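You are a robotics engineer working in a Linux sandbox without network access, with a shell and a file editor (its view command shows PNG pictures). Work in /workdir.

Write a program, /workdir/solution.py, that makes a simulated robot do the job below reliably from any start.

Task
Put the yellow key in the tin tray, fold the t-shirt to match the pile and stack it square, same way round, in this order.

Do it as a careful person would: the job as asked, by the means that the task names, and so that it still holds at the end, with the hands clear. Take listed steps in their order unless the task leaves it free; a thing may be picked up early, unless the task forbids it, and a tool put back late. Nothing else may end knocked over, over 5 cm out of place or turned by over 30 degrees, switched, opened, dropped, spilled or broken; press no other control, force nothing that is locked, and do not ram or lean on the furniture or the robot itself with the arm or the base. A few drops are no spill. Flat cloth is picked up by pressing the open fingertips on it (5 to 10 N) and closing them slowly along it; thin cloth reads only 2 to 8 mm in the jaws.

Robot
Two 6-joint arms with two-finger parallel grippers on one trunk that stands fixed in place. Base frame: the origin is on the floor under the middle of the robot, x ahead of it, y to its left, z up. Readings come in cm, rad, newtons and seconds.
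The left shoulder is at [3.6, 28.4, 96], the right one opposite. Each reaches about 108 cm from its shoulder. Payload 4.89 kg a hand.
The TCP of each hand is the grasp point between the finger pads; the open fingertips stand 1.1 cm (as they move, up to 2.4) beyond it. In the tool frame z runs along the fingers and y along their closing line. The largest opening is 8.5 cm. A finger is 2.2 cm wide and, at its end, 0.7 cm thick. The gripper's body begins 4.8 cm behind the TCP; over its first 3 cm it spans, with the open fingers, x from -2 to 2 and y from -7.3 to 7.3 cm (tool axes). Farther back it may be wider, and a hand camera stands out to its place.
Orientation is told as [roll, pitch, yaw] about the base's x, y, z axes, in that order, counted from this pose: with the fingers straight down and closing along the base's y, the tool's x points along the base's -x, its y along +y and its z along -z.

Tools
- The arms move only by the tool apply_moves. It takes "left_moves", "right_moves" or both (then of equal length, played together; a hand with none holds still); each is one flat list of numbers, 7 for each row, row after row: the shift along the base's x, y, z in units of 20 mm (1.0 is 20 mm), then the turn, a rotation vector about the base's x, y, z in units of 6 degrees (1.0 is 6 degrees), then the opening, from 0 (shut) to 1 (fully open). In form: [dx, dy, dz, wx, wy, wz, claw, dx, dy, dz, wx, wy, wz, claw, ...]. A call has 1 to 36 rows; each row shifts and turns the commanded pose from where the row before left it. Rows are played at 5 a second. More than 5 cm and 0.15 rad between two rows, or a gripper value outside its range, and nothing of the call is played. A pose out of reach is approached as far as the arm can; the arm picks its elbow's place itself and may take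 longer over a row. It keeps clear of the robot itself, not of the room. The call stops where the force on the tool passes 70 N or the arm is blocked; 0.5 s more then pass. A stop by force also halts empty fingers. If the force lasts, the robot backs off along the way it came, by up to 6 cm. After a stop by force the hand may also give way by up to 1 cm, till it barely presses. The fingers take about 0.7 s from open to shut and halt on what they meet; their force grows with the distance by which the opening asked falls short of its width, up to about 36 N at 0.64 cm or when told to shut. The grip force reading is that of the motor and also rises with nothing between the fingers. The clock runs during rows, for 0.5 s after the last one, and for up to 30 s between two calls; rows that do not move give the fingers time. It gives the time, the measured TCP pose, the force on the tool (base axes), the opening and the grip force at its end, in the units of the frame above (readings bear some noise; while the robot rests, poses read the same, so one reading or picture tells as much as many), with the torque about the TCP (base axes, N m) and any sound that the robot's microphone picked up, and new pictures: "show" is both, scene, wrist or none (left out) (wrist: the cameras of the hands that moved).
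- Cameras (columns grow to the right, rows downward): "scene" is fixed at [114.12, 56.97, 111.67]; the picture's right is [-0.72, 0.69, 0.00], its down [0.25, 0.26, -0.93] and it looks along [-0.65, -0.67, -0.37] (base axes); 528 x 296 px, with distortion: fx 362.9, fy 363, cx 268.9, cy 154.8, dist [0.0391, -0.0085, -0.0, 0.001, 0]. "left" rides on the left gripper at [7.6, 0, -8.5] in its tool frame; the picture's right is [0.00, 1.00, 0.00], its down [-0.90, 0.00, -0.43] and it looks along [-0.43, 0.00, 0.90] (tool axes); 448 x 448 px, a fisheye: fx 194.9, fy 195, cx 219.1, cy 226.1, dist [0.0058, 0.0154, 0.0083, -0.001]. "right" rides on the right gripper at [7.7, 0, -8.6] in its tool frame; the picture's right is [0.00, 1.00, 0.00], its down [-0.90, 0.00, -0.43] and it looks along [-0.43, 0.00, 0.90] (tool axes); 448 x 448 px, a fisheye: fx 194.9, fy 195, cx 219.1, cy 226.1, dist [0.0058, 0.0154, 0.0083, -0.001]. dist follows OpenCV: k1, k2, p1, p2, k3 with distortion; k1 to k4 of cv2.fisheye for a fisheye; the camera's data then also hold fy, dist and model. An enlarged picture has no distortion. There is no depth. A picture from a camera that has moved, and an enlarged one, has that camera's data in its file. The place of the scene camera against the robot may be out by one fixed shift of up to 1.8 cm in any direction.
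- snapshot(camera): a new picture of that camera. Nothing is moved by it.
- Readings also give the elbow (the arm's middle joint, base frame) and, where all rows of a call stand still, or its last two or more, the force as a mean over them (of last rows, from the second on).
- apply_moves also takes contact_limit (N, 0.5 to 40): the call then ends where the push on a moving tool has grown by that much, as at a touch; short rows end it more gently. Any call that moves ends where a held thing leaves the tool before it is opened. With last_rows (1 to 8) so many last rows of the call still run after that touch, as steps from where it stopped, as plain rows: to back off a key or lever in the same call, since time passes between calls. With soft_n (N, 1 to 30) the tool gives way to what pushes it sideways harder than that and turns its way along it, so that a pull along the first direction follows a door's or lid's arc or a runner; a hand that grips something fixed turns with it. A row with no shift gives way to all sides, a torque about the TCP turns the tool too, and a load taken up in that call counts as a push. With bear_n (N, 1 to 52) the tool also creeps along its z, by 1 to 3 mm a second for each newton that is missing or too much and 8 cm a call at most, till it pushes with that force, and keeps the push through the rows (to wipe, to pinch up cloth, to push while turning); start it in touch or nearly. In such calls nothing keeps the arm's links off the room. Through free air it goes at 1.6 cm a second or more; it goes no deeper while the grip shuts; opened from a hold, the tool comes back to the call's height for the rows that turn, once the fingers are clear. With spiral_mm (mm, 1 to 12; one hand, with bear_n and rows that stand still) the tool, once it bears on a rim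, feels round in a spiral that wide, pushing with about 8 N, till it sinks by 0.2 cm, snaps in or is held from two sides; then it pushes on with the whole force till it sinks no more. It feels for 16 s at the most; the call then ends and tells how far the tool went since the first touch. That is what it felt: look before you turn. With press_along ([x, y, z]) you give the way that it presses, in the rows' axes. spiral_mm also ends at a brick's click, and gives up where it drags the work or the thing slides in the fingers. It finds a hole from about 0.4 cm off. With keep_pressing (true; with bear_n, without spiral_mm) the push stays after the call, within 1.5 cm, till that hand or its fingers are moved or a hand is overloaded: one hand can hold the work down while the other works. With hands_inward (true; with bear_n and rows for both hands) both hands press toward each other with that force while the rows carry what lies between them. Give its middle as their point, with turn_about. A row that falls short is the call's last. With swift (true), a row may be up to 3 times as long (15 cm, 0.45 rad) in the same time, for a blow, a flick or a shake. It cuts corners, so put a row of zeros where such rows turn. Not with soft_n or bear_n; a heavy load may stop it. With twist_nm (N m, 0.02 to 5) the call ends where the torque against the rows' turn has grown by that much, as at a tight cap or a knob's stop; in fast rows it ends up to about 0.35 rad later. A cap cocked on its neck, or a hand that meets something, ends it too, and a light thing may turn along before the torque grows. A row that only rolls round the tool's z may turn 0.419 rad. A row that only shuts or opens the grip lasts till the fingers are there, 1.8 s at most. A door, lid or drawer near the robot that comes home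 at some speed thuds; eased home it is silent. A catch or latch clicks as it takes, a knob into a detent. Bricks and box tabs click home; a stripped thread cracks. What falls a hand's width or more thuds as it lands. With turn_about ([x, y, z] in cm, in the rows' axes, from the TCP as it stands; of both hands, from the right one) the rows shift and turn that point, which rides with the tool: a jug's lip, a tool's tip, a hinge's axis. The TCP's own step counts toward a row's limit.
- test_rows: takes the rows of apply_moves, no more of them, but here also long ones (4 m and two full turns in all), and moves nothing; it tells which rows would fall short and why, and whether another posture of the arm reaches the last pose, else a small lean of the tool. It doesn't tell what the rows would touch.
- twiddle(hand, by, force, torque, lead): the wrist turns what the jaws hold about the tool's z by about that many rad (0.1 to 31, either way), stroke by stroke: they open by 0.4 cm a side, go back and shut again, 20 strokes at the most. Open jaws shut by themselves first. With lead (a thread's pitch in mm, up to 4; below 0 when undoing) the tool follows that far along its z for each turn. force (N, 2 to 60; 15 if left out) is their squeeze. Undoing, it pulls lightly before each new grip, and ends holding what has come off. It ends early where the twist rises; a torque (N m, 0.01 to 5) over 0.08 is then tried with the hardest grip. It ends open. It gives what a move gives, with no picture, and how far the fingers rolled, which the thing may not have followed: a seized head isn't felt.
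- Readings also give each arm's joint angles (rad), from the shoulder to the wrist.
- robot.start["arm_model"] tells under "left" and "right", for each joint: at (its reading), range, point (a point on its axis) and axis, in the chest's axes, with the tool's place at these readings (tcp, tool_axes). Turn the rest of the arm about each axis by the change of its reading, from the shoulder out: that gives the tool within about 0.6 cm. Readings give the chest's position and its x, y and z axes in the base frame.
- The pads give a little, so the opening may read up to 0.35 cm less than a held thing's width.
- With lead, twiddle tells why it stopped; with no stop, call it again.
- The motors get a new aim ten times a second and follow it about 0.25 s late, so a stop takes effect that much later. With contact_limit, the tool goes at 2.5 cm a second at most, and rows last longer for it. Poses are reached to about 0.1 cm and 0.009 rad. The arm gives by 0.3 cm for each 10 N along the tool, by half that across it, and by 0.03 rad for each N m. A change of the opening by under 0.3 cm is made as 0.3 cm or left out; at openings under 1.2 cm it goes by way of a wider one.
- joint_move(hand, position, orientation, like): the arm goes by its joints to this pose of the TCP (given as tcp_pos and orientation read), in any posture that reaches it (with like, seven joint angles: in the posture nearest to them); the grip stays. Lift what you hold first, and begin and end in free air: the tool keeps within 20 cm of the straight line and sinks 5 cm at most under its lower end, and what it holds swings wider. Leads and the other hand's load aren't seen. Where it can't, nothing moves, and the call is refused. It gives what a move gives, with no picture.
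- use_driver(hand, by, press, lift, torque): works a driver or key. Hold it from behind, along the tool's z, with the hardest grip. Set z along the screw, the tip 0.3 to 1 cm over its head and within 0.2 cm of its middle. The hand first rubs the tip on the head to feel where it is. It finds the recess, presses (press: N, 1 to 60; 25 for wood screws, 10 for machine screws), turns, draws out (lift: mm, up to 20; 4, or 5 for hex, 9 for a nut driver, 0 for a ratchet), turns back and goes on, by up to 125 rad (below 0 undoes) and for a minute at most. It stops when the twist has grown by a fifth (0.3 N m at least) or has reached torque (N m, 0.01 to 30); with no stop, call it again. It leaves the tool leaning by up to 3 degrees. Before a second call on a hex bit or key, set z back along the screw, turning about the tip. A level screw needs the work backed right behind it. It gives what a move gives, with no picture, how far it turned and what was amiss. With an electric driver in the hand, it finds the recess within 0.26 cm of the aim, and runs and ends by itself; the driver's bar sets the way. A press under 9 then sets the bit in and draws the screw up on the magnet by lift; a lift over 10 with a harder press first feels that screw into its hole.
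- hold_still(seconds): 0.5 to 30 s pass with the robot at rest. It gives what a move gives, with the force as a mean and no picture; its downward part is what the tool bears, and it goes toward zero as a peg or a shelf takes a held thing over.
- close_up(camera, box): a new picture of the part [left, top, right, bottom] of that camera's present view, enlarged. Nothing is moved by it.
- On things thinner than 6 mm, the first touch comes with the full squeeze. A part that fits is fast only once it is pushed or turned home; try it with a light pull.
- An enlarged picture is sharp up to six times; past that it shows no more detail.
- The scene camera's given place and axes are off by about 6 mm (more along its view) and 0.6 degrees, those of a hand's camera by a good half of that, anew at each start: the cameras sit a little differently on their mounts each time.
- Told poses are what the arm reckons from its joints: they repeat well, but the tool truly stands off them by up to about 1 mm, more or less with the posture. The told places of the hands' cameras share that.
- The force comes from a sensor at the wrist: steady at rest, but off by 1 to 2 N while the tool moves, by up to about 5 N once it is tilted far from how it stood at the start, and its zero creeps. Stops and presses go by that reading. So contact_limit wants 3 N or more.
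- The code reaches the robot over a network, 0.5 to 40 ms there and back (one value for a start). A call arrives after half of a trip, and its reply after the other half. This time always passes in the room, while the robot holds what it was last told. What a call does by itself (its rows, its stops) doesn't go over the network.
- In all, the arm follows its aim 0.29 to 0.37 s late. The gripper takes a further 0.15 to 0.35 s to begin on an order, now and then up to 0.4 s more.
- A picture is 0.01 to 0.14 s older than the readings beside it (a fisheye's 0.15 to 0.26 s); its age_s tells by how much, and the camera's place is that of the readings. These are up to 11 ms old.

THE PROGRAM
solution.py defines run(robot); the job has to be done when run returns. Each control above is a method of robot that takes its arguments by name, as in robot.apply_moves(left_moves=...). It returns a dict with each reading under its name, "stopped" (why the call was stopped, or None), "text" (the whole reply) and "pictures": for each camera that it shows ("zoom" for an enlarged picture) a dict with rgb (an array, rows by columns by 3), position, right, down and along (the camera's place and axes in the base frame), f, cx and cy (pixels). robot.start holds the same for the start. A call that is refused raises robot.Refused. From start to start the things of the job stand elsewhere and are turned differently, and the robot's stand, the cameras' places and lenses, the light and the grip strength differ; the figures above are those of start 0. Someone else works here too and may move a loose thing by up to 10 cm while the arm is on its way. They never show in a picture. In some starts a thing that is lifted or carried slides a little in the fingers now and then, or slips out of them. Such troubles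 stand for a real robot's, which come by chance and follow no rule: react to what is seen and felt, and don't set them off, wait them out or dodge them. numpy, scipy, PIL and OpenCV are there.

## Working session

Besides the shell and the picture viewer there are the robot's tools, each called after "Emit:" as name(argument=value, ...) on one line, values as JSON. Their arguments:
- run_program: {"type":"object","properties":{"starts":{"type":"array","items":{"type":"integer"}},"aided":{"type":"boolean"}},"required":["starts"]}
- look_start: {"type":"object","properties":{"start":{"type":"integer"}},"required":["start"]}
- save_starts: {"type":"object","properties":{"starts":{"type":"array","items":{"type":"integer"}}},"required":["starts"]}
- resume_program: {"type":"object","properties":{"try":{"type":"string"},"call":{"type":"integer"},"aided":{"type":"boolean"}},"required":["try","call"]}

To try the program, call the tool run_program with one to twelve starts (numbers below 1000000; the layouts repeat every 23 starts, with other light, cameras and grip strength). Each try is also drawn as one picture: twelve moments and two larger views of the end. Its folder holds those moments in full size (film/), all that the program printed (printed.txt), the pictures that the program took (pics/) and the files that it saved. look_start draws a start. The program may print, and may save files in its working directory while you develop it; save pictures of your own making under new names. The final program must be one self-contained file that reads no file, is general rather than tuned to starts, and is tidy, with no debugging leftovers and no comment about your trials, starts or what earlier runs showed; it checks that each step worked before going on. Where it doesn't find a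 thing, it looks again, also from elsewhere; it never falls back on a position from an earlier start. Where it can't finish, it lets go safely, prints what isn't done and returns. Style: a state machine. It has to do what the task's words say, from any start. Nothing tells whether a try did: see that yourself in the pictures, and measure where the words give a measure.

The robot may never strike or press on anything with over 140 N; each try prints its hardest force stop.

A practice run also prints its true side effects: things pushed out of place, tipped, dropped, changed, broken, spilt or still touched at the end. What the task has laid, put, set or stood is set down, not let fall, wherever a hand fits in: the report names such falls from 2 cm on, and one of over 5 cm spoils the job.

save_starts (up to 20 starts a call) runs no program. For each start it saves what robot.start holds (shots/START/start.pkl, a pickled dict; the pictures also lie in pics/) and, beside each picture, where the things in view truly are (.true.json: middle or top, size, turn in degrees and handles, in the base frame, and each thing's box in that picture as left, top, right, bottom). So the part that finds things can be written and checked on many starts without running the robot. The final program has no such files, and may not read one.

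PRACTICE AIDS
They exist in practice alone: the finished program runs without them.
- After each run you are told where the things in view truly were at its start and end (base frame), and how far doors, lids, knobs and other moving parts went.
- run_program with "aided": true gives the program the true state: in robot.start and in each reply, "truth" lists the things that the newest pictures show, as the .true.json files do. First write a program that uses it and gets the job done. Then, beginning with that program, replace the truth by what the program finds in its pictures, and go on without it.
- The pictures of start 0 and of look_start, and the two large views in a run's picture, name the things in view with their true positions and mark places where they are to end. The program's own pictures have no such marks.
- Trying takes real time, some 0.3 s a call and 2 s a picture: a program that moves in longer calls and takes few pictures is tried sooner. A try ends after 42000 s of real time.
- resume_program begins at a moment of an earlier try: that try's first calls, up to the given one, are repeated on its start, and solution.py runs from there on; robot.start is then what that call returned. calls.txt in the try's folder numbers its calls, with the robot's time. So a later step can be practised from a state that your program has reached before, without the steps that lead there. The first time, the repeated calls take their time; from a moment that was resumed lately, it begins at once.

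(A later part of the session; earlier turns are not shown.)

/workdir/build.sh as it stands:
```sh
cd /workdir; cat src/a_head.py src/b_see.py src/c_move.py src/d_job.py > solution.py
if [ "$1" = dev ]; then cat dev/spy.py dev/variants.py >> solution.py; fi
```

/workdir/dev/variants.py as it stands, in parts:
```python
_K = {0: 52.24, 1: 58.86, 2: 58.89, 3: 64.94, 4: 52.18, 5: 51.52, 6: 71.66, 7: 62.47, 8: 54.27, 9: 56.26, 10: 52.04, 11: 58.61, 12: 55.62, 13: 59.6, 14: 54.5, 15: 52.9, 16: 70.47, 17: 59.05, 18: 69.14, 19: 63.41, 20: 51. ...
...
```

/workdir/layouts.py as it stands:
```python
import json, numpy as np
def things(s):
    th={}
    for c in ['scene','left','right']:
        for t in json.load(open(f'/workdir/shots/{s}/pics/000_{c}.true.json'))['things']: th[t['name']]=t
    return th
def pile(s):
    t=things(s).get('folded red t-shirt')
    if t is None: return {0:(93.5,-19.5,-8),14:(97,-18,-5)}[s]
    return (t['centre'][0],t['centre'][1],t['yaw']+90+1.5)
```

```bash
cd /workdir; cat dev/variants.py dev/spy.py dev/last.py dev/stage.py dev/sl.py dev/seq.py dev/env.py
```

```text
_K = {0: 52.24, 1: 58.86, 2: 58.89, 3: 64.94, 4: 52.18, 5: 51.52, 6: 71.66, 7: 62.47, 8: 54.27, 9: 56.26, 10: 52.04, 11: 58.61, 12: 55.62, 13: 59.6, 14: 54.5, 15: 52.9, 16: 70.47, 17: 59.05, 18: 69.14, 19: 63.41, 20: 51.1, 21: 57.36, 22: 54.62}
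VARIANTS = {} and {_K[s]: v for s, v in {
    1: dict(du=0.3),
    7: dict(du=0.9, hem_in=1.3, advance=1.0),
    16: dict(du=0.9, late=3, alpha=12, lift=14),
    21: dict(du=1.5, late=3, hem_in=1.3, advance=1.0, lift=14),
    4: dict(du=0.3, arc=0.42, gamma=45, advance=0.5),
    3: dict(du=0.9, arc=0.42, hem_in=1.3, alpha=12),
    5: dict(du=1.5, late=4, hem_in=1.3, land=2.3),
    0: dict(du=0.9, arc=0.25, land=2.3, advance=1.0),
    13: dict(du=0.3, arc=0.25, advance=0.5),
    17: dict(du=0.9, late=3, hem_in=1.3, lift=3),
    10: dict(du=0.6, still=False, slack=0.6, alpha=35, advance=0.5),
    12: dict(du=0.0, hem_in=1.3, alpha=35, lift=3),
}.items()}


import time as _time, traceback as _tb, builtins as _b
_LOG = None
def print(*a):
    _b.print(*a, file=_LOG, flush=True)
class Spy:
    """Development only: logs every call and takes scene pictures while cloth is held."""
    def __init__(s, robot):
        s.r = robot; s.start = robot.start; s.Refused = robot.Refused; s.n = 0
    def __getattr__(s, k): return getattr(s.r, k)
    def apply_moves(s, **kw):
        t = _time.time(); hands = [h for h in HANDS if h + '_moves' in kw]
        held = any(kw[h + '_moves'][-1] == 0 for h in hands)
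        if held and SHOTS: kw['show'] = 'both'
        rep = s.r.apply_moves(**kw); s.n += 1
        print(f"  #{s.n} t={rep['time']:.1f} real={_time.time()-t:.0f} " + ' | '.join(f"{h[0]} {np.round(rep[h+'_tcp_pos'],1).tolist()} o={np.round(np.degrees(rep[h+'_orientation'])).astype(int).tolist()} f={rep[h+'_wrist_force']} gap={rep[h+'_finger_gap']} gf={rep[h+'_finger_force']}" for h in hands), ('STOP ' + str(rep['stopped'])[:90]) if rep['stopped'] else '', 'SHORT ' + rep['text'][:150].replace('\n', ' ') if 'short' in rep['text'] else '', 'PIC' if rep.get('pictures') else '')
        return rep
    def snapshot(s, **kw):
        s.n += 1
        print(f'  #{s.n} snapshot PIC')
        return s.r.snapshot(**kw)
SHOTS = True
TOFILE = True
_run = run
def run(robot):
    global _LOG
    if TOFILE: _LOG = open('log.txt', 'w')
    P.update(VARIANTS.get(round(robot.start['left_tcp_pos'][0], 2), {}))
    print(P)
    try: _run(Spy(robot))
    except Exception:
        print(_tb.format_exc()); _b.print('CRASH')
import sys, glob, os, re, numpy as np, cv2
sys.path.insert(0,'/workdir')
from geo import *; from layouts import *
def pl(n): return {0:(91.4,-22.3,-2),14:(93.5,-16.5,17)}.get(n%23,pile(n%23))
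run=sys.argv[1]; ims=[]
for d in sorted(glob.glob(f'runs/{run}_start*'),key=lambda d:int(d.split('start')[1])):
    n=int(d.split('start')[1]); f=sorted(glob.glob(d+'/pics/*_right.png'))[-1]; p=pl(n)
    if 'STATE stack' not in open(d+'/log.txt').read(): continue
    im=np.ascontiguousarray(ortho_frame(load(f),78.6,p[:2],p[2],-18,18,-18,18,0.115))
    cv2.putText(im,str(n),(25,30),0,0.6,(0,0,0),2); ims.append(im)
while len(ims)%4: ims.append(ims[0]*0)
Image.fromarray(np.vstack([np.hstack(ims[i:i+4]) for i in range(0,len(ims),4)])).save('view/a.png')
"""Rectified pictures of a stage, for all starts of a run."""
import sys, glob, os, re, json, numpy as np, cv2
sys.path.insert(0,'/workdir'); sys.path.insert(0,'/workdir/dev')
from geo import *; from strip import shirt
from layouts import pile
def pl(n): return {0:(91.4,-22.3,-2),14:(93.5,-16.5,17)}.get(n%23,pile(n%23))
def index(d):
    """[(picture number, state, log line)]"""
    nums=sorted({int(os.path.basename(f)[:3]) for f in glob.glob(d+'/pics/*.png')})[1:]
    L=open(d+'/log.txt').read().split('\n'); out=[]; cur=None
    if any(' PIC' in l for l in L):
        for l in L:
            if l.startswith('STATE'): cur=l.split()[1]
            if l.startswith('  #') and ' PIC' in l and len(out)<len(nums): out.append((nums[len(out)],cur,l))
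        return out
    rows=[]
    for l in L:
        if l.startswith('STATE'): cur=l.split()[1]
        if l.startswith('  #'): rows.append((cur,l))
    k=0
    from scipy.spatial.transform import Rotation as R
    for n in nums:
        for j in range(k,len(rows)):
            ok=False
            for h,p,o in re.findall(r'([lr]) (\[[^\]]*\]) o=(\[[^\]]*\])',rows[j][1]):
                f=f"{d}/pics/{n:03d}_{'left' if h=='l' else 'right'}.json"
                if os.path.exists(f):
                    c=np.array(eval(p))+R.from_euler('xyz',eval(o),degrees=True).apply([-7.6,0,8.5])
                    ok|=np.linalg.norm(c-json.load(open(f))['position'])<0.45
            if ok: out.append((n,*rows[j])); k=j+1; break
    return out
def pics(d,state,cam):
    return [f for f in (f'{d}/pics/{k:03d}_{cam}.png' for k,s,_ in index(d) if s==state) if os.path.exists(f)]
def dirs(run): return sorted(glob.glob(f'runs/{run}_start*'),key=lambda d:int(d.split('start')[1]))
def sheet(ims,cols,out='view/a.png'):
    cols=min(cols,len(ims))
    while len(ims)%cols: ims.append(ims[0]*0)
    Image.fromarray(np.vstack([np.hstack(ims[i:i+cols]) for i in range(0,len(ims),cols)])).save(out)
def label(im,t):
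    im=np.ascontiguousarray(im); cv2.putText(im,str(t),(22,30),0,0.55,(0,0,0),2); return im
if __name__=='__main__':
    run,kind=sys.argv[1:3]; ims=[]
    for d in dirs(run):
        n=int(d.split('start')[1])
        if kind=='strip':
            f=pics(d,'fold_left','left')
            if f: o,y=shirt(n); ims.append(label(ortho_frame(load(f[-1]),74.5,o,y,-4,54,-17,17,0.15),n))
        if kind=='packet':
            f=pics(d,'see_packet','left'); m=re.search(r'packet Frame\(origin=array\(\[([^\]]*)\]\), yaw=(?:np.float64\()?([-\d.e]+)',open(d+'/log.txt').read())
            if f and m: ims.append(label(ortho_frame(load(f[0]),74.8,[float(x) for x in m.group(1).split(',')],float(m.group(2)),-16,16,-16,16,0.11),n))
    sheet(ims,6 if kind=='strip' else 5,sys.argv[3] if len(sys.argv)>3 else 'view/a.png')
import sys,re
run,state=sys.argv[1:3]; sel=sys.argv[3]
for n in sys.argv[4:]:
    cur=None; rows=[]
    for l in open(f'/workdir/runs/{run}_start{n}/log.txt'):
        if l.startswith('STATE'): cur=l.split()[1]
        elif cur==state and l.startswith('  #'): rows.append(l)
    idx=range(len(rows)) if sel=='all' else [int(k) for k in sel.split(',')]
    print('==',n)
    for k in idx:
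        if -len(rows)<=k<len(rows):
            l=re.sub(r'real=\d+ |  #\d+ |PIC','',rows[k].rstrip()); l=l.replace(', ',',').replace('stopped in row ','').replace('the force on the tool changed by as much as was asked','touch'); print(k,l[:230])
import sys; sys.path.insert(0,'/workdir/dev'); sys.path.insert(0,'/workdir')
from stage import *
from mont import mont
run,state,cams,h=sys.argv[1:5]; files=[]; cols=0
for n in sys.argv[5:]:
    f=[x for c in cams.split(',') for x in pics(f'runs/{run}_start{n}',state,c)]; files+=f; cols=max(cols,len(f))
if cams=='scene':
    ims=[]
    for f in files:
        ims.append(label(np.array(Image.open(f).convert('RGB').crop((60,40,400,270)).resize((int(int(h)*340/230),int(h)),Image.LANCZOS)),f.split('start')[1].split('/')[0]))
    sheet(ims,cols)
else: mont(files,'view/a.png',min(cols,4),int(h))
import sys, glob, pickle, re, numpy as np, cv2
sys.path.insert(0,'/workdir'); sys.path.insert(0,'/workdir/dev')
from stage import *
from layouts import things
exec(''.join(open(f'/workdir/src/{f}').read() for f in sorted(os.listdir('/workdir/src')) if f.endswith('.py')))
def pic(f):
    p=load(f)
    for k in ('position','right','down','along'): p[k]=np.array(p[k])
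    return p
def around(picture, point, height, reach): return View(picture, Frame(np.array([point[0], point[1], 74.1 + height])), (-reach, reach), (-reach, reach))
class R0:
    def __init__(s,n): s.start=pickle.load(open(f'/workdir/shots/{n%23}/start.pkl','rb'))
```

```bash
cd /workdir; python3 - <<'E'
s=open('dev/variants.py').read().split('\n')[0]
s+='''
VARIANTS = {_K[s]: v for s, v in {
    0: dict(),
    1: dict(corner=2.5),
    13: dict(),
    14: dict(corner=0.5),
    16: dict(),
    17: dict(end=-0.6),
    18: dict(hem_left=0.6),
    20: dict(hem_left=1.8, end=-1.8),
    22: dict(corner=2.5, advance=1.2),
    4: dict(force_short=-7),
    12: dict(gamma=48),
    8: dict(force_short=-6, corner=0.5),
}.items()}

'''
open('dev/variants.py','w').write(s)
E
sed -i "s/f=pics(d,'fold_left','left')/f=pics(d,'see_strip','left')/" dev/stage.py
sh build.sh dev; python3 dev/mock2.py q 0 4 8 | tail -20; sh build.sh dev; python3 -c "import ast;ast.parse(open('solution.py').read())"
```

```text
0 t 108 {'reachl': (0.0, 35), 'cam': (2.4, 25), 'j6': (85.1, 48), 'x': (35.5, 56), 'reachr': (0.7, 63), 'apart': (1.1, 87)} ['[ 37.3 -26.    0. ] [ -0. -38. -11.]', '[37.3 26.   0. ] [0. 0. 4.]', 'start -12.0 end 6.9'] packet [71. 21.  4.]
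4 t 108 {'reachl': (0.2, 22), 'cam': (8.9, 41), 'j6': (70.3, 48), 'x': (30.4, 56), 'reachr': (0.8, 81), 'apart': (3.5, 86)} ['[ 37.3 -26.    0. ] [ 0. -6. -7.]', '[37.3 26.   0. ] [ 0.  0. -7.]', 'start -7 end 9.9'] packet [66. 20.  1.]
8 t 108 {'reachl': (0.2, 35), 'cam': (5.5, 27), 'j6': (58.8, 57), 'x': (36.0, 57), 'reachr': (0.0, 55), 'apart': (3.5, 57)} ['[ 37.3 -26.    0. ] [  0. -20.  -4.]', '[37.3 26.   0. ] [  0. -16.   1.]', 'start -6 end 11.0'] packet [72. 34.  1.]
```

Emit:
run_program(starts=[0,1,4,8,12,13,14,16,17,18,20,22])

```text
start 0: the program ran to its end; ended at 152 s after 75 calls; force stops 0; side effects: none; picture: runs/013_start0/film.png
truly, at the start (base frame, cm): yellow key middle [67.5, -15.9, 74.9], turned 66.0 degrees; key tray top [65.0, -27.0, 74.4], turned -90.0 degrees; red t-shirt middle [88.1, 22.0, 74.2], its own corners (two of the hem, then the upper outer ends) [[63.5, 2.0, 74.2], [60.9, 38.3, 74.3], [98.8, 50.3, 74.3], [102.8, -4.4, 74.3]], the middle of its top edge [110.4, 23.7, 74.2], 100% lying open; tin tray middle [65.0, -27.0, 75.1], turned -90.0 degrees
truly, at the end (base frame, cm): yellow key middle [64.9, -27.0, 75.3], turned -2.0 degrees; key tray top [65.0, -27.0, 74.4], turned -90.0 degrees; red t-shirt middle [69.3, 20.8, 75.2], its own corners (two of the hem, then the upper outer ends) [[82.3, 18.5, 75.8], [76.0, 31.8, 76.8], [73.5, 18.8, 76.5], [70.7, 22.1, 76.2]], the middle of its top edge [81.3, 23.3, 74.2], 26% lying open; tin tray middle [65.0, -27.0, 75.1], turned -90.0 degrees; folded red t-shirt middle [91.4, -22.3, 77.1], turned -92.0 degrees; folded red t-shirt middle [91.1, -23.4, 75.0], turned -95.0 degrees

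start 1: the program ran to its end; ended at 154 s after 72 calls; force stops 0; side effects: none; picture: runs/013_start1/film.png
truly, at the start (base frame, cm): yellow key middle [58.7, -4.5, 74.9], turned 12.0 degrees; key tray top [60.0, -22.0, 74.4], turned -90.0 degrees; red t-shirt middle [86.5, 21.0, 74.2], its own corners (two of the hem, then the upper outer ends) [[60.3, 3.1, 74.2], [60.8, 39.6, 74.3], [99.6, 48.2, 74.3], [98.8, -6.7, 74.3]], the middle of its top edge [108.9, 20.7, 74.2], 100% lying open; tin tray middle [60.0, -22.0, 75.1], turned -90.0 degrees; folded red t-shirt middle [84.7, -17.7, 77.1], turned -80.0 degrees; folded red t-shirt middle [85.0, -17.9, 75.0], turned -83.0 degrees
truly, at the end (base frame, cm): yellow key middle [60.0, -22.2, 75.3], turned -2.0 degrees; key tray top [60.0, -22.0, 74.4], turned -90.0 degrees; red t-shirt middle [84.1, -18.3, 79.7], its own corners (two of the hem, then the upper outer ends) [[94.5, -15.3, 78.5], [91.4, -12.2, 78.3], [85.7, -16.4, 79.0], [89.0, -25.5, 79.6]], the middle of its top edge [96.8, -18.1, 78.8], 21% lying open; folded red t-shirt middle [84.7, -17.7, 77.1], turned -80.0 degrees; folded red t-shirt middle [85.0, -17.9, 75.0], turned -83.0 degrees; tin tray middle [60.0, -22.0, 75.1], turned -90.0 degrees

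start 4: the program ran to its end; ended at 116 s after 52 calls; force stops 0; side effects: none; picture: runs/013_start4/film.png
truly, at the start (base frame, cm): yellow key middle [49.8, -9.5, 74.9], turned -152.0 degrees; key tray top [55.0, -27.0, 74.4], turned -90.0 degrees; red t-shirt middle [78.4, 20.3, 74.2], its own corners (two of the hem, then the upper outer ends) [[50.5, 5.2, 74.2], [54.7, 41.4, 74.2], [94.2, 46.1, 74.3], [87.8, -8.5, 74.3]], the middle of its top edge [100.6, 17.7, 74.2], 100% lying open; tin tray middle [55.0, -27.0, 75.1], turned -90.0 degrees; folded red t-shirt middle [86.2, -23.1, 77.1], turned -107.0 degrees; folded red t-shirt middle [85.8, -23.9, 75.0], turned -110.0 degrees
truly, at the end (base frame, cm): yellow key middle [54.8, -26.7, 75.3], turned 179.0 degrees; key tray top [55.0, -27.0, 74.4], turned -90.0 degrees; red t-shirt middle [86.4, -19.9, 79.5], its own corners (two of the hem, then the upper outer ends) [[99.4, -19.9, 78.6], [96.5, -21.1, 78.3], [86.3, -21.3, 79.7], [88.2, -26.7, 79.5]], the middle of its top edge [97.2, -25.9, 79.0], 24% lying open; folded red t-shirt middle [86.2, -23.1, 77.1], turned -107.0 degrees; folded red t-shirt middle [85.8, -23.9, 75.0], turned -110.0 degrees; switch carton middle [62.0, 82.0, 74.9], turned -96.0 degrees; tin tray middle [55.0, -27.0, 75.1], turned -90.0 degrees

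start 8: the program ran to its end; ended at 171 s after 75 calls; force stops 0; side effects: none; picture: runs/013_start8/film.png
truly, at the start (base frame, cm): yellow key middle [69.5, 9.0, 74.9], turned 40.0 degrees; key tray top [65.0, -12.0, 74.4], turned -90.0 degrees; red t-shirt middle [90.3, 34.3, 74.2], its own corners (two of the hem, then the upper outer ends) [[63.1, 18.0, 74.2], [65.7, 54.4, 74.3], [105.0, 60.8, 74.3], [100.9, 6.0, 74.3]], the middle of its top edge [112.6, 32.7, 74.2], 100% lying open; tin tray middle [65.0, -12.0, 75.1], turned -90.0 degrees; folded red t-shirt middle [89.7, -9.4, 77.1], turned -106.0 degrees; folded red t-shirt middle [89.3, -10.3, 75.0], turned -108.0 degrees
truly, at the end (base frame, cm): yellow key middle [64.4, -11.9, 75.3], turned 0.0 degrees; key tray top [65.0, -12.0, 74.4], turned -90.0 degrees; red t-shirt middle [70.2, 35.6, 75.1], its own corners (two of the hem, then the upper outer ends) [[82.4, 30.0, 76.2], [80.6, 44.4, 76.1], [73.3, 33.0, 76.3], [72.5, 37.3, 76.1]], the middle of its top edge [82.0, 35.7, 74.2], 28% lying open; tin tray middle [65.0, -12.0, 75.1], turned -90.0 degrees; folded red t-shirt middle [89.7, -9.4, 77.1], turned -106.0 degrees; folded red t-shirt middle [89.3, -10.3, 75.0], turned -108.0 degrees

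start 12: the program ran to its end; ended at 118 s after 52 calls; force stops 0; side effects: none; picture: runs/013_start12/film.png
truly, at the start (base frame, cm): yellow key middle [57.2, 2.5, 74.9], turned -94.0 degrees; key tray top [60.0, -17.0, 74.4], turned -90.0 degrees; red t-shirt middle [80.7, 34.6, 74.2], its own corners (two of the hem, then the upper outer ends) [[54.8, 16.3, 74.2], [54.7, 52.7, 74.3], [93.3, 62.1, 74.3], [93.5, 7.2, 74.3]], the middle of its top edge [103.1, 34.7, 74.2], 100% lying open; tin tray middle [60.0, -17.0, 75.1], turned -90.0 degrees; folded red t-shirt middle [87.0, -17.1, 77.1], turned -80.0 degrees; folded red t-shirt middle [87.3, -17.2, 75.0], turned -83.0 degrees
truly, at the end (base frame, cm): yellow key middle [60.2, -17.0, 75.3], turned -178.0 degrees; key tray top [60.0, -17.0, 74.4], turned -90.0 degrees; red t-shirt middle [85.7, -17.5, 79.3], its own corners (two of the hem, then the upper outer ends) [[96.2, -10.5, 78.7], [95.0, -16.4, 78.3], [87.5, -10.4, 78.2], [90.4, -21.5, 79.4]], the middle of its top edge [97.9, -16.1, 78.7], 26% lying open; folded red t-shirt middle [87.0, -17.1, 77.1], turned -80.0 degrees; folded red t-shirt middle [87.3, -17.2, 75.0], turned -83.0 degrees; tin tray middle [60.0, -17.0, 75.1], turned -90.0 degrees

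start 13: the program ran to its end; ended at 164 s after 75 calls; force stops 0; side effects: none; picture: runs/013_start13/film.png
truly, at the start (base frame, cm): yellow key middle [74.3, -2.8, 74.9], turned -87.0 degrees; key tray top [70.0, -27.0, 74.4], turned -90.0 degrees; red t-shirt middle [93.1, 25.1, 74.2], its own corners (two of the hem, then the upper outer ends) [[63.5, 13.7, 74.2], [72.3, 49.0, 74.3], [112.0, 48.6, 74.3], [98.7, -4.6, 74.3]], the middle of its top edge [114.8, 19.6, 74.2], 100% lying open; tin tray middle [70.0, -27.0, 75.1], turned -90.0 degrees; folded red t-shirt middle [92.1, -30.3, 77.1], turned -98.0 degrees; folded red t-shirt middle [91.7, -31.8, 75.0], turned -101.0 degrees
truly, at the end (base frame, cm): yellow key middle [69.8, -27.0, 75.3], turned 3.0 degrees; key tray top [70.0, -27.0, 74.4], turned -90.0 degrees; red t-shirt middle [75.5, 24.4, 75.1], its own corners (two of the hem, then the upper outer ends) [[88.2, 20.0, 76.2], [85.7, 34.4, 76.2], [78.2, 22.5, 76.6], [77.3, 26.6, 75.9]], the middle of its top edge [87.1, 24.5, 74.2], 27% lying open; tin tray middle [70.0, -27.0, 75.1], turned -90.0 degrees

start 14: the program ran to its end; ended at 88 s after 39 calls; force stops 0; side effects: none; picture: runs/013_start14/film.png
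truly, at the start (base frame, cm): yellow key middle [67.3, -0.2, 74.9], turned 131.0 degrees; key tray top [70.0, -17.0, 74.4], turned -90.0 degrees; red t-shirt middle [93.3, 34.6, 74.2], its own corners (two of the hem, then the upper outer ends) [[65.2, 19.8, 74.2], [69.9, 56.0, 74.3], [109.4, 60.2, 74.3], [102.4, 5.7, 74.3]], the middle of its top edge [115.5, 31.7, 74.2], 100% lying open; tin tray middle [70.0, -17.0, 75.1], turned -90.0 degrees
truly, at the end (base frame, cm): yellow key middle [70.1, -16.8, 75.3], turned -180.0 degrees; key tray top [70.0, -17.0, 74.4], turned -90.0 degrees; red t-shirt middle [75.7, 34.6, 75.2], its own corners (two of the hem, then the upper outer ends) [[87.3, 28.0, 76.3], [84.4, 44.3, 76.6], [79.3, 31.1, 76.0], [77.9, 36.3, 75.9]], the middle of its top edge [87.9, 34.9, 74.2], 28% lying open

start 16: the program ran to its end; ended at 124 s after 55 calls; force stops 0; side effects: none; picture: runs/013_start16/film.png
truly, at the start (base frame, cm): yellow key middle [54.5, -4.2, 74.9], turned 170.0 degrees; key tray top [55.0, -27.0, 74.4], turned -90.0 degrees; red t-shirt middle [76.1, 20.8, 74.2], its own corners (two of the hem, then the upper outer ends) [[50.3, 2.3, 74.2], [50.0, 38.8, 74.3], [88.5, 48.4, 74.3], [89.1, -6.5, 74.3]], the middle of its top edge [98.5, 21.0, 74.2], 100% lying open; tin tray middle [55.0, -27.0, 75.1], turned -90.0 degrees; folded red t-shirt middle [80.1, -27.6, 77.1], turned -76.0 degrees; folded red t-shirt middle [80.3, -27.7, 75.0], turned -79.0 degrees
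truly, at the end (base frame, cm): yellow key middle [55.0, -26.8, 75.3], turned 180.0 degrees; key tray top [55.0, -27.0, 74.4], turned -90.0 degrees; red t-shirt middle [77.1, -30.1, 80.0], its own corners (two of the hem, then the upper outer ends) [[71.8, -34.7, 80.4], [80.5, -24.1, 79.2], [82.1, -25.8, 79.2], [84.4, -32.3, 78.6]], the middle of its top edge [91.7, -27.0, 78.3], 27% lying open; folded red t-shirt middle [80.1, -27.6, 77.1], turned -76.0 degrees; folded red t-shirt middle [80.3, -27.7, 75.0], turned -79.0 degrees; tin tray middle [55.0, -27.0, 75.1], turned -90.0 degrees; switch carton middle [62.0, 82.0, 74.9], turned -96.0 degrees

start 17: the program ran to its end; ended at 160 s after 78 calls; force stops 0; side effects: none; picture: runs/013_start17/film.png
truly, at the start (base frame, cm): yellow key middle [67.9, -19.0, 74.9], turned 48.0 degrees; key tray top [60.0, -32.0, 74.4], turned -90.0 degrees; red t-shirt middle [83.6, 19.0, 74.2], its own corners (two of the hem, then the upper outer ends) [[56.3, 2.8, 74.2], [59.1, 39.1, 74.3], [98.3, 45.4, 74.3], [94.2, -9.3, 74.3]], the middle of its top edge [105.9, 17.3, 74.2], 100% lying open; tin tray middle [60.0, -32.0, 75.1], turned -90.0 degrees; folded red t-shirt middle [93.7, -27.3, 77.1], turned -84.0 degrees; folded red t-shirt middle [94.0, -27.7, 75.0], turned -87.0 degrees
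truly, at the end (base frame, cm): yellow key middle [59.9, -32.0, 75.3], turned -1.0 degrees; key tray top [60.0, -32.0, 74.4], turned -90.0 degrees; red t-shirt middle [93.2, -22.4, 79.3], its own corners (two of the hem, then the upper outer ends) [[104.1, -15.9, 77.9], [101.8, -19.0, 78.3], [93.1, -22.9, 79.5], [98.1, -27.2, 79.6]], the middle of its top edge [105.3, -22.2, 78.2], 23% lying open; folded red t-shirt middle [93.8, -27.5, 77.1], turned -84.0 degrees; folded red t-shirt middle [94.0, -27.9, 75.0], turned -87.0 degrees

start 18: the program ran to its end; ended at 144 s after 67 calls; force stops 0; side effects: none; picture: runs/013_start18/film.png
truly, at the start (base frame, cm): yellow key middle [60.3, -18.5, 74.9], turned 97.0 degrees; key tray top [59.6, -29.1, 74.4], turned -141.0 degrees; red t-shirt middle [79.0, 18.0, 74.2], its own corners (two of the hem, then the upper outer ends) [[54.3, -1.8, 74.2], [51.9, 34.6, 74.3], [89.9, 46.2, 74.3], [93.4, -8.5, 74.3]], the middle of its top edge [101.4, 19.5, 74.2], 100% lying open; tin tray middle [59.6, -29.1, 75.1], turned -141.0 degrees; folded red t-shirt middle [90.1, -29.8, 77.1], turned -91.0 degrees; folded red t-shirt middle [89.8, -30.8, 75.0], turned -94.0 degrees
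truly, at the end (base frame, cm): yellow key middle [59.7, -29.0, 75.3], turned 133.0 degrees; key tray top [59.6, -29.1, 74.4], turned -141.0 degrees; red t-shirt middle [89.3, -29.1, 79.6], its own corners (two of the hem, then the upper outer ends) [[100.8, -22.9, 78.7], [99.5, -28.1, 78.3], [90.1, -29.7, 79.7], [93.4, -35.0, 79.7]], the middle of its top edge [101.2, -31.9, 79.0], 23% lying open; folded red t-shirt middle [90.1, -29.8, 77.1], turned -91.0 degrees; folded red t-shirt middle [89.8, -30.8, 75.0], turned -94.0 degrees; switch carton middle [67.0, 77.0, 74.9], turned -96.0 degrees; tin tray middle [59.6, -29.1, 75.1], turned -141.0 degrees

start 20: the program ran to its end; ended at 162 s after 75 calls; force stops 0; side effects: none; picture: runs/013_start20/film.png
truly, at the start (base frame, cm): yellow key middle [60.3, -4.4, 74.9], turned 10.0 degrees; key tray top [65.0, -27.0, 74.4], turned -90.0 degrees; red t-shirt middle [86.3, 26.0, 74.2], its own corners (two of the hem, then the upper outer ends) [[63.9, 3.5, 74.2], [57.5, 39.4, 74.3], [94.0, 55.3, 74.3], [103.6, 1.2, 74.3]], the middle of its top edge [108.3, 30.0, 74.2], 100% lying open; tin tray middle [65.0, -27.0, 75.1], turned -90.0 degrees; folded red t-shirt middle [88.0, -24.8, 77.1], turned -114.0 degrees; folded red t-shirt middle [87.5, -25.1, 75.0], turned -117.0 degrees
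truly, at the end (base frame, cm): yellow key middle [65.0, -27.3, 75.3], turned -1.0 degrees; key tray top [65.0, -27.0, 74.4], turned -90.0 degrees; red t-shirt middle [68.8, 19.9, 75.2], its own corners (two of the hem, then the upper outer ends) [[81.4, 18.0, 75.6], [73.1, 30.8, 76.7], [73.6, 16.3, 76.0], [71.1, 20.6, 75.8]], the middle of its top edge [80.8, 23.7, 74.2], 27% lying open; tin tray middle [65.0, -27.0, 75.1], turned -90.0 degrees; folded red t-shirt middle [88.0, -24.8, 77.1], turned -114.0 degrees; folded red t-shirt middle [87.5, -25.1, 75.0], turned -117.0 degrees
truly, parts that move: flat card box inner wall turns from 90 (shut) to 0 (open) degrees: -0 at the start, -0 to -0 on the way, -0 at the end

start 22: the program ran to its end; ended at 122 s after 52 calls; force stops 0; side effects: none; picture: runs/013_start22/film.png
truly, at the start (base frame, cm): yellow key middle [57.2, -12.0, 74.9], turned -127.0 degrees; key tray top [55.0, -27.0, 74.4], turned -90.0 degrees; red t-shirt middle [80.1, 23.1, 74.2], its own corners (two of the hem, then the upper outer ends) [[55.7, 2.7, 74.2], [52.7, 39.1, 74.3], [90.5, 51.5, 74.3], [95.0, -3.2, 74.3]], the middle of its top edge [102.4, 24.9, 74.2], 100% lying open; tin tray middle [55.0, -27.0, 75.1], turned -90.0 degrees; folded red t-shirt middle [82.1, -27.7, 77.1], turned -77.0 degrees; folded red t-shirt middle [82.3, -27.8, 75.0], turned -80.0 degrees
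truly, at the end (base frame, cm): yellow key middle [55.2, -27.1, 75.3], turned 180.0 degrees; key tray top [55.0, -27.0, 74.4], turned -90.0 degrees; red t-shirt middle [80.6, -28.8, 79.4], its own corners (two of the hem, then the upper outer ends) [[90.7, -20.5, 78.8], [89.6, -27.9, 78.3], [81.4, -32.8, 79.3], [85.0, -32.2, 79.7]], the middle of its top edge [92.7, -26.7, 78.7], 27% lying open; folded red t-shirt middle [82.1, -27.7, 77.1], turned -77.0 degrees; folded red t-shirt middle [82.3, -27.8, 75.0], turned -80.0 degrees; tin tray middle [55.0, -27.0, 75.1], turned -90.0 degrees
```

```bash
cd /workdir; for n in 0 1 4 8 12 13 14 16 17 18 20 22; do echo "== $n"; grep -v '^  #' runs/013_start$n/log.txt | tail -n +2 | grep -v '^STATE \(survey\|take_key\|put_key\|check_key\|see_shirt\|see_half\|see_strip\|fold_right\|fold_left\)' | grep -v '^share\|^spot' | sed 's/Frame(origin=array//g; s/np.float64//g' | sed -E 's/([0-9]+\.[0-9])[0-9]+/\1/g' | tr '\n' ';' | cut -c1-900; echo; done
```

```text
== 0
right edge [-10.8 -10.5 -10.3  -9.9 -10.  -10. ];edges [-11.2 -11.2 -11.  -10.5 -10.4 -10.3] [7.4 7.8 8.  8.7 9.  8.9];STATE fold_hem 60.2;far 23.4 middle [2.1 2.4] neck 22.4 share 1.0;STATE see_packet 79.9;packet ([70.8, 19.7, 74.0 ]), yaw=(9.3)) [23.2 20.6] pile ([ 91.4 , -22.7,  77.3 ]), yaw=(-2.8)) [22.7 20.6];STATE stack 83.8;TROUBLE the cloth is not in the fingers;STATE see_packet 98.4;packet ([70.6, 19.3, 74.0 ]), yaw=(10.6)) [24.  20.2] pile ([ 92.0, -22.6,  77.3 ]), yaw=(-1.8)) [21.5 20.6];STATE stack 101.6;TROUBLE the cloth is not in the fingers;STATE see_packet 116.4;packet ([70.4, 19.5, 74.0 ]), yaw=(10.6)) [23.4 20.4] pile ([ 91.4, -22.8,  77.3 ]), yaw=(-3.6)) [22.4 21. ];STATE stack 119.7;TROUBLE the cloth is not in the fingers;STATE see_packet 134.7;packet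 ([70.6, 19.8, 74.0 ]), yaw=(14.0)) [23.3 19.6] pile ([ 91.2 , -22.7,  77.3 ]), yaw=(-2.0)) [22.9 20.6];STATE stack 137

== 1
right edge [-8.6 -8.8 -9.  -9.2 -9.4 -9.6];edges [-9.1 -9.3 -9.4 -9.4 -9.7 -9.7] [ 9.1  9.5 10.  10.2 10.5 10.7];STATE fold_hem 61.3;far 25.1 middle [1.7 2. ] neck 24.4 share 1.0;STATE see_packet 81.1;packet ([65.3, 22.8 , 74.1]), yaw=(1.6)) [24.6 20.6] pile ([ 84.5, -17.8,  77.4]), yaw=(9.7)) [22.8 20.6];STATE stack 84.9;TROUBLE the cloth is not in the fingers;STATE see_packet 99.9;packet ([64.9, 22.7, 74.1]), yaw=(3.2)) [24.8 20.2] pile ([ 84.7, -17.7,  77.4]), yaw=(10.0)) [22.6 20.6];STATE stack 102.9;TROUBLE the cloth is not in the fingers;STATE see_packet 118.1;packet ([64.9, 23.0, 74.1]), yaw=(4.3)) [24.5 20. ] pile ([ 84.6, -17.9,  77.4]), yaw=(8.8)) [22.7 21. ];STATE stack 121.5;held [[-7.8, -5.8, 0.4], [7.7, -5.8, 0.5]] half 10.0 start -11.5 end 4.6;STATE see_stack 151.8;offset -2.4 outline [[-12.0, 11.4], [-9.0, 9.2]];

== 4
right edge [-10.1 -10.   -9.9 -10.  -10.4 -10.5];edges [-10.  -10.  -10.  -10.  -10.3 -10.6] [10.6 10.4 10.4 10.6 10.9 11. ];STATE fold_hem 60.4;far 25.0 middle [-0.  -0.2] neck 24.2 share 1.0;STATE see_packet 79.8;packet ([64.9, 19.3, 74.1]), yaw=(0.8)) [24.  21.4] pile ([ 86.2, -23.4 ,  77.4]), yaw=(-17.4)) [22.8 20.6];STATE stack 83.6;held [[-9.2, -9.0, 0.5], [7.9, -8.8, 0.5]] half 10.7 start -7 end 10.9;STATE see_stack 113.7;offset 1.2 outline [[-11.6, 11.8], [-9.2, 11.6]];

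== 8
right edge [ -9.7  -9.5  -9.4  -9.6  -9.8 -10.1];edges [-14.3 -13.4 -12.5 -11.5 -11.5 -11.1] [ 6.1  7.   8.   9.   9.9 10.4];STATE fold_hem 67.2;far 24.1 middle [0.2 0.1] neck 23.5 share 1.0;STATE see_packet 91.4;packet ([71.1, 34.9, 73.9]), yaw=(1.4)) [23.6 22.2] pile ([89.1, -9.6, 77.2]), yaw=(-15.8)) [22.1 20.2];STATE stack 95.2;TROUBLE the cloth is not in the fingers;STATE see_packet 110.2;packet ([70.9, 34.7, 73.9]), yaw=(3.8)) [23.6 21.6] pile ([89.8, -9.3, 77.2]), yaw=(-18.2)) [21.3 20.2];STATE stack 113.2;TROUBLE the cloth is not in the fingers;STATE see_packet 127.8;packet ([70.7, 35.0, 73.9]), yaw=(4.0)) [23.6 22.2] pile ([89.2, -9.9 , 77.2]), yaw=(-16.8)) [22.  20.6];STATE stack 131.2;TROUBLE the cloth is not in the fingers;STATE see_packet 148.3;packet ([70.9, 35.5, 73.9]), yaw=(5.8)) [23.6 21.4] pile ([88.9, -9.4, 77.2]), yaw=(-14.9)) [22.5 20. ];STATE stack 151.3;TROUBLE th

== 12
right edge [ -9.3  -9.7  -9.9  -9.8 -10.2 -10.6];edges [ -9.3  -9.7  -9.6  -9.7 -10.  -10.2] [11.1 11.5 11.6 11.7 12.  12. ];STATE fold_hem 61.2;far 24.7 middle [-0.4 -0.7] neck 24.1 share 1.0;STATE see_packet 80.6;packet ([65.3, 34.9, 74.0]), yaw=(-0.8)) [24.4 22.2] pile ([ 86.0, -17.3  ,  77.3]), yaw=(9.0)) [22.8 20.8];STATE stack 84.3;held [[-9.4, -9.8, 0.5], [7.8, -8.8, 0.6]] half 11.1 start -12.6 end 8.1;STATE see_stack 116.2;offset -0.9 outline [[-12.4, 11.2], [-9.8, 9.6]];

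== 13
right edge [ -8.7  -9.1  -9.5  -9.5  -9.9 -10.3];edges [ -8.8  -9.3  -9.7  -9.6 -10.1 -10.3] [10.8 10.7 10.9 11.  11.3 11.5];STATE fold_hem 62.0;far 24.3 middle [-0.3 -0.6] neck 23.4 share 1.0;STATE see_packet 82.7;packet ([77.1, 24.0, 74.0 ]), yaw=(1.6)) [24.2 21.6] pile ([ 92.2, -30.3,  77.3 ]), yaw=(-8.2)) [22.1 20.2];STATE stack 86.5;TROUBLE the cloth is not in the fingers;STATE see_packet 105.0;packet ([76.6, 23.6, 74.0 ]), yaw=(3.6)) [24.  21.4] pile ([ 92.9, -30.2,  77.3 ]), yaw=(-7.2)) [21.6 20.2];STATE stack 108.4;TROUBLE the cloth is not in the fingers;STATE see_packet 123.9;packet ([76.8, 23.9, 74.0 ]), yaw=(2.6)) [24.6 21.6] pile ([ 92.3, -30.5,  77.3 ]), yaw=(-9.3)) [21.9 20.6];STATE stack 127.8;TROUBLE the cloth is not in the fingers;STATE see_packet 144.8;packet ([76.9, 24.0, 74.0 ]), yaw=(4.8)) [24.4 21.2] pile ([ 92.0, -30.2,  77.3 ]), yaw=(-7.6)) [22.4 20.2];STATE stack

== 14
right edge [-10.3 -10.2 -10.3 -10.4 -10.7 -11.1];edges [ -9.9  -9.9 -10.  -10.  -10.5 -10.8] [11.1 10.7 10.6 10.8 10.9 10.8];STATE fold_hem 59.6;far 25.4 middle [0.9 0.9] neck 24.8 share 1.0;TROUBLE a hand did not get where it was sent;TROUBLE the shirt is not where it was;TROUBLE the cloth is not where it should be;TROUBLE the cloth is not where it should be;

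== 16
right edge [-10.3 -10.2 -10.1 -10.  -10.4 -10.6];edges [-11.7 -11.4 -10.9 -10.7 -10.8 -10.8] [ 9.1  9.4  9.5  9.9 10.4 10.4];STATE fold_hem 64.9;far 25.7 middle [0.9 1. ] neck 25.4 share 1.0;STATE see_packet 84.2;packet ([65.1  , 21.5, 74.0]), yaw=(2.9)) [24.7 22.6] pile ([ 79.9, -27.8  ,  77.3]), yaw=(13.8)) [22.3 20.4];STATE stack 88.0;held [[-9.6, -9.7, 0.6], [7.6, -9.2, 0.4]] half 11.3 start -12.8 end 8.3;STATE see_stack 120.5;offset -1.2 outline [[-14.0, 11.0], [-9.6, 9.0]];

== 17
right edge [-10.1  -9.8  -9.7  -9.8 -10.1 -10.3];edges [-10.3 -10.3 -10.3 -10.3 -10.6 -10.7] [ 9.9  9.9 10.1 10.3 10.6 10.5];STATE fold_hem 59.0;far 25.1 middle [ 0.2 -0. ] neck 24.4 share 1.0;STATE see_packet 78.6;packet ([65.2, 19.2, 74.1]), yaw=(-0.1)) [24.3 22. ] pile ([ 93.3, -27.4,  77.4]), yaw=(5.5)) [22.9 21. ];STATE stack 82.3;TROUBLE the cloth is not in the fingers;STATE see_packet 97.8;packet ([65.1, 18.9, 74.1]), yaw=(1.4)) [24.6 21.2] pile ([ 94.4, -27.4,  77.4]), yaw=(6.3)) [21.2 21. ];STATE stack 101.1;held [[-9.2, -8.2, 0.5], [7.6, -8.1, 0.5]] half 10.6 start -5.6 end 12.0;STATE see_stack 132.3;offset 4.3 outline [[-12.0, 11.4], [-9.0, 13.0]];STATE square 134.6;TROUBLE the cloth is not in the fingers;STATE see_stack 145.0;offset 4.0 outline [[-7.6, 11.4], [-8.8, 12.8]];STATE square 147.3;TROUBLE the cloth is not in the fingers;STATE see_stack 157.8;offset 4.9 outline [[-1

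== 18
TROUBLE the key is not in the fingers;TROUBLE the key has slipped out of the fingers;right edge [ -9.7  -9.6  -9.7  -9.8 -10.2 -10.3];edges [-13.8 -13.1 -12.4 -11.6 -11.5 -11.5] [6.2 7.1 7.8 8.3 8.8 9.3];STATE fold_hem 86.4;far 23.8 middle [0.6 0.5] neck 22.9 share 1.0;STATE see_packet 105.8;packet ([66.4, 17.2, 74.0]), yaw=(1.8)) [24. 21.] pile ([ 90.2, -29.8,  77.3]), yaw=(-0.6)) [22.8 20.6];STATE stack 109.5;held [[-9.1, -8.9, 0.6], [7.9, -8.2, 0.7]] half 10.5 start -9.5 end 7.8;STATE see_stack 141.6;offset -1.6 outline [[-11.6, 11.6], [-9.2, 9.4]];

== 20
right edge [-12.1 -11.8 -11.5 -11.4 -11.5 -11.7];edges [-11.9 -11.7 -11.5 -11.3 -11.6 -11.7] [8.5 8.3 8.3 8.7 9.  9.1];STATE fold_hem 61.0;far 24.8 middle [-1.2 -1.5] neck 23.9 share 1.0;STATE see_packet 81.7;packet ([69.9, 19.2, 74.0]), yaw=(11.6)) [24.7 22.4] pile ([ 87.3, -25.0,  77.3]), yaw=(-24.6)) [22.4 20.6];STATE stack 85.5;TROUBLE the cloth is not in the fingers;STATE see_packet 103.1;packet ([69.7, 18.8, 74.0]), yaw=(14.3)) [25.2 21.8] pile ([ 87.4, -24.9,  77.3]), yaw=(-23.5)) [22.4 20.4];STATE stack 106.0;TROUBLE the cloth is not in the fingers;STATE see_packet 120.8;packet ([69.6 , 19.3 , 74.0]), yaw=(14.4)) [24.6 22. ] pile ([ 87.4, -25.2,  77.3]), yaw=(-24.9)) [22.4 20.8];STATE stack 124.0;TROUBLE the cloth is not in the fingers;STATE see_packet 144.4;packet ([69.6, 19.2, 74.0]), yaw=(16.7)) [24.8 21.6] pile ([ 87.1, -24.9 ,  77.3]), yaw=(-23.8)) [22.8 20.4];STATE stack 14

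== 22
right edge [ -9.7 -10.  -10.3 -10.2 -10.5 -10.7];edges [-10.5 -10.6 -10.8 -10.4 -10.5 -10.7] [ 9.7  9.8  9.8 10.4 10.9 10.9];STATE fold_hem 61.7;far 25.7 middle [0.4 0.4] neck 25.0 share 1.0;STATE see_packet 81.1;packet ([65.1, 22.9 , 74.0]), yaw=(5.4)) [24.4 22.2] pile ([ 81.7, -27.7 ,  77.3]), yaw=(13.0)) [22.8 20.6];STATE stack 84.9;held [[-8.1, -9.3, 0.6], [7.9, -8.8, 0.5]] half 11.1 start -12.1 end 7.8;STATE see_stack 119.4;offset -1.0 outline [[-12.4, 11.2], [-10.4, 9.4]];
```

```bash
cd /workdir; python3 dev/stage.py 013 packet view/b.png; python3 dev/stage.py 013 strip view/c.png; python3 dev/last.py 013
```

```text
(no output)
```

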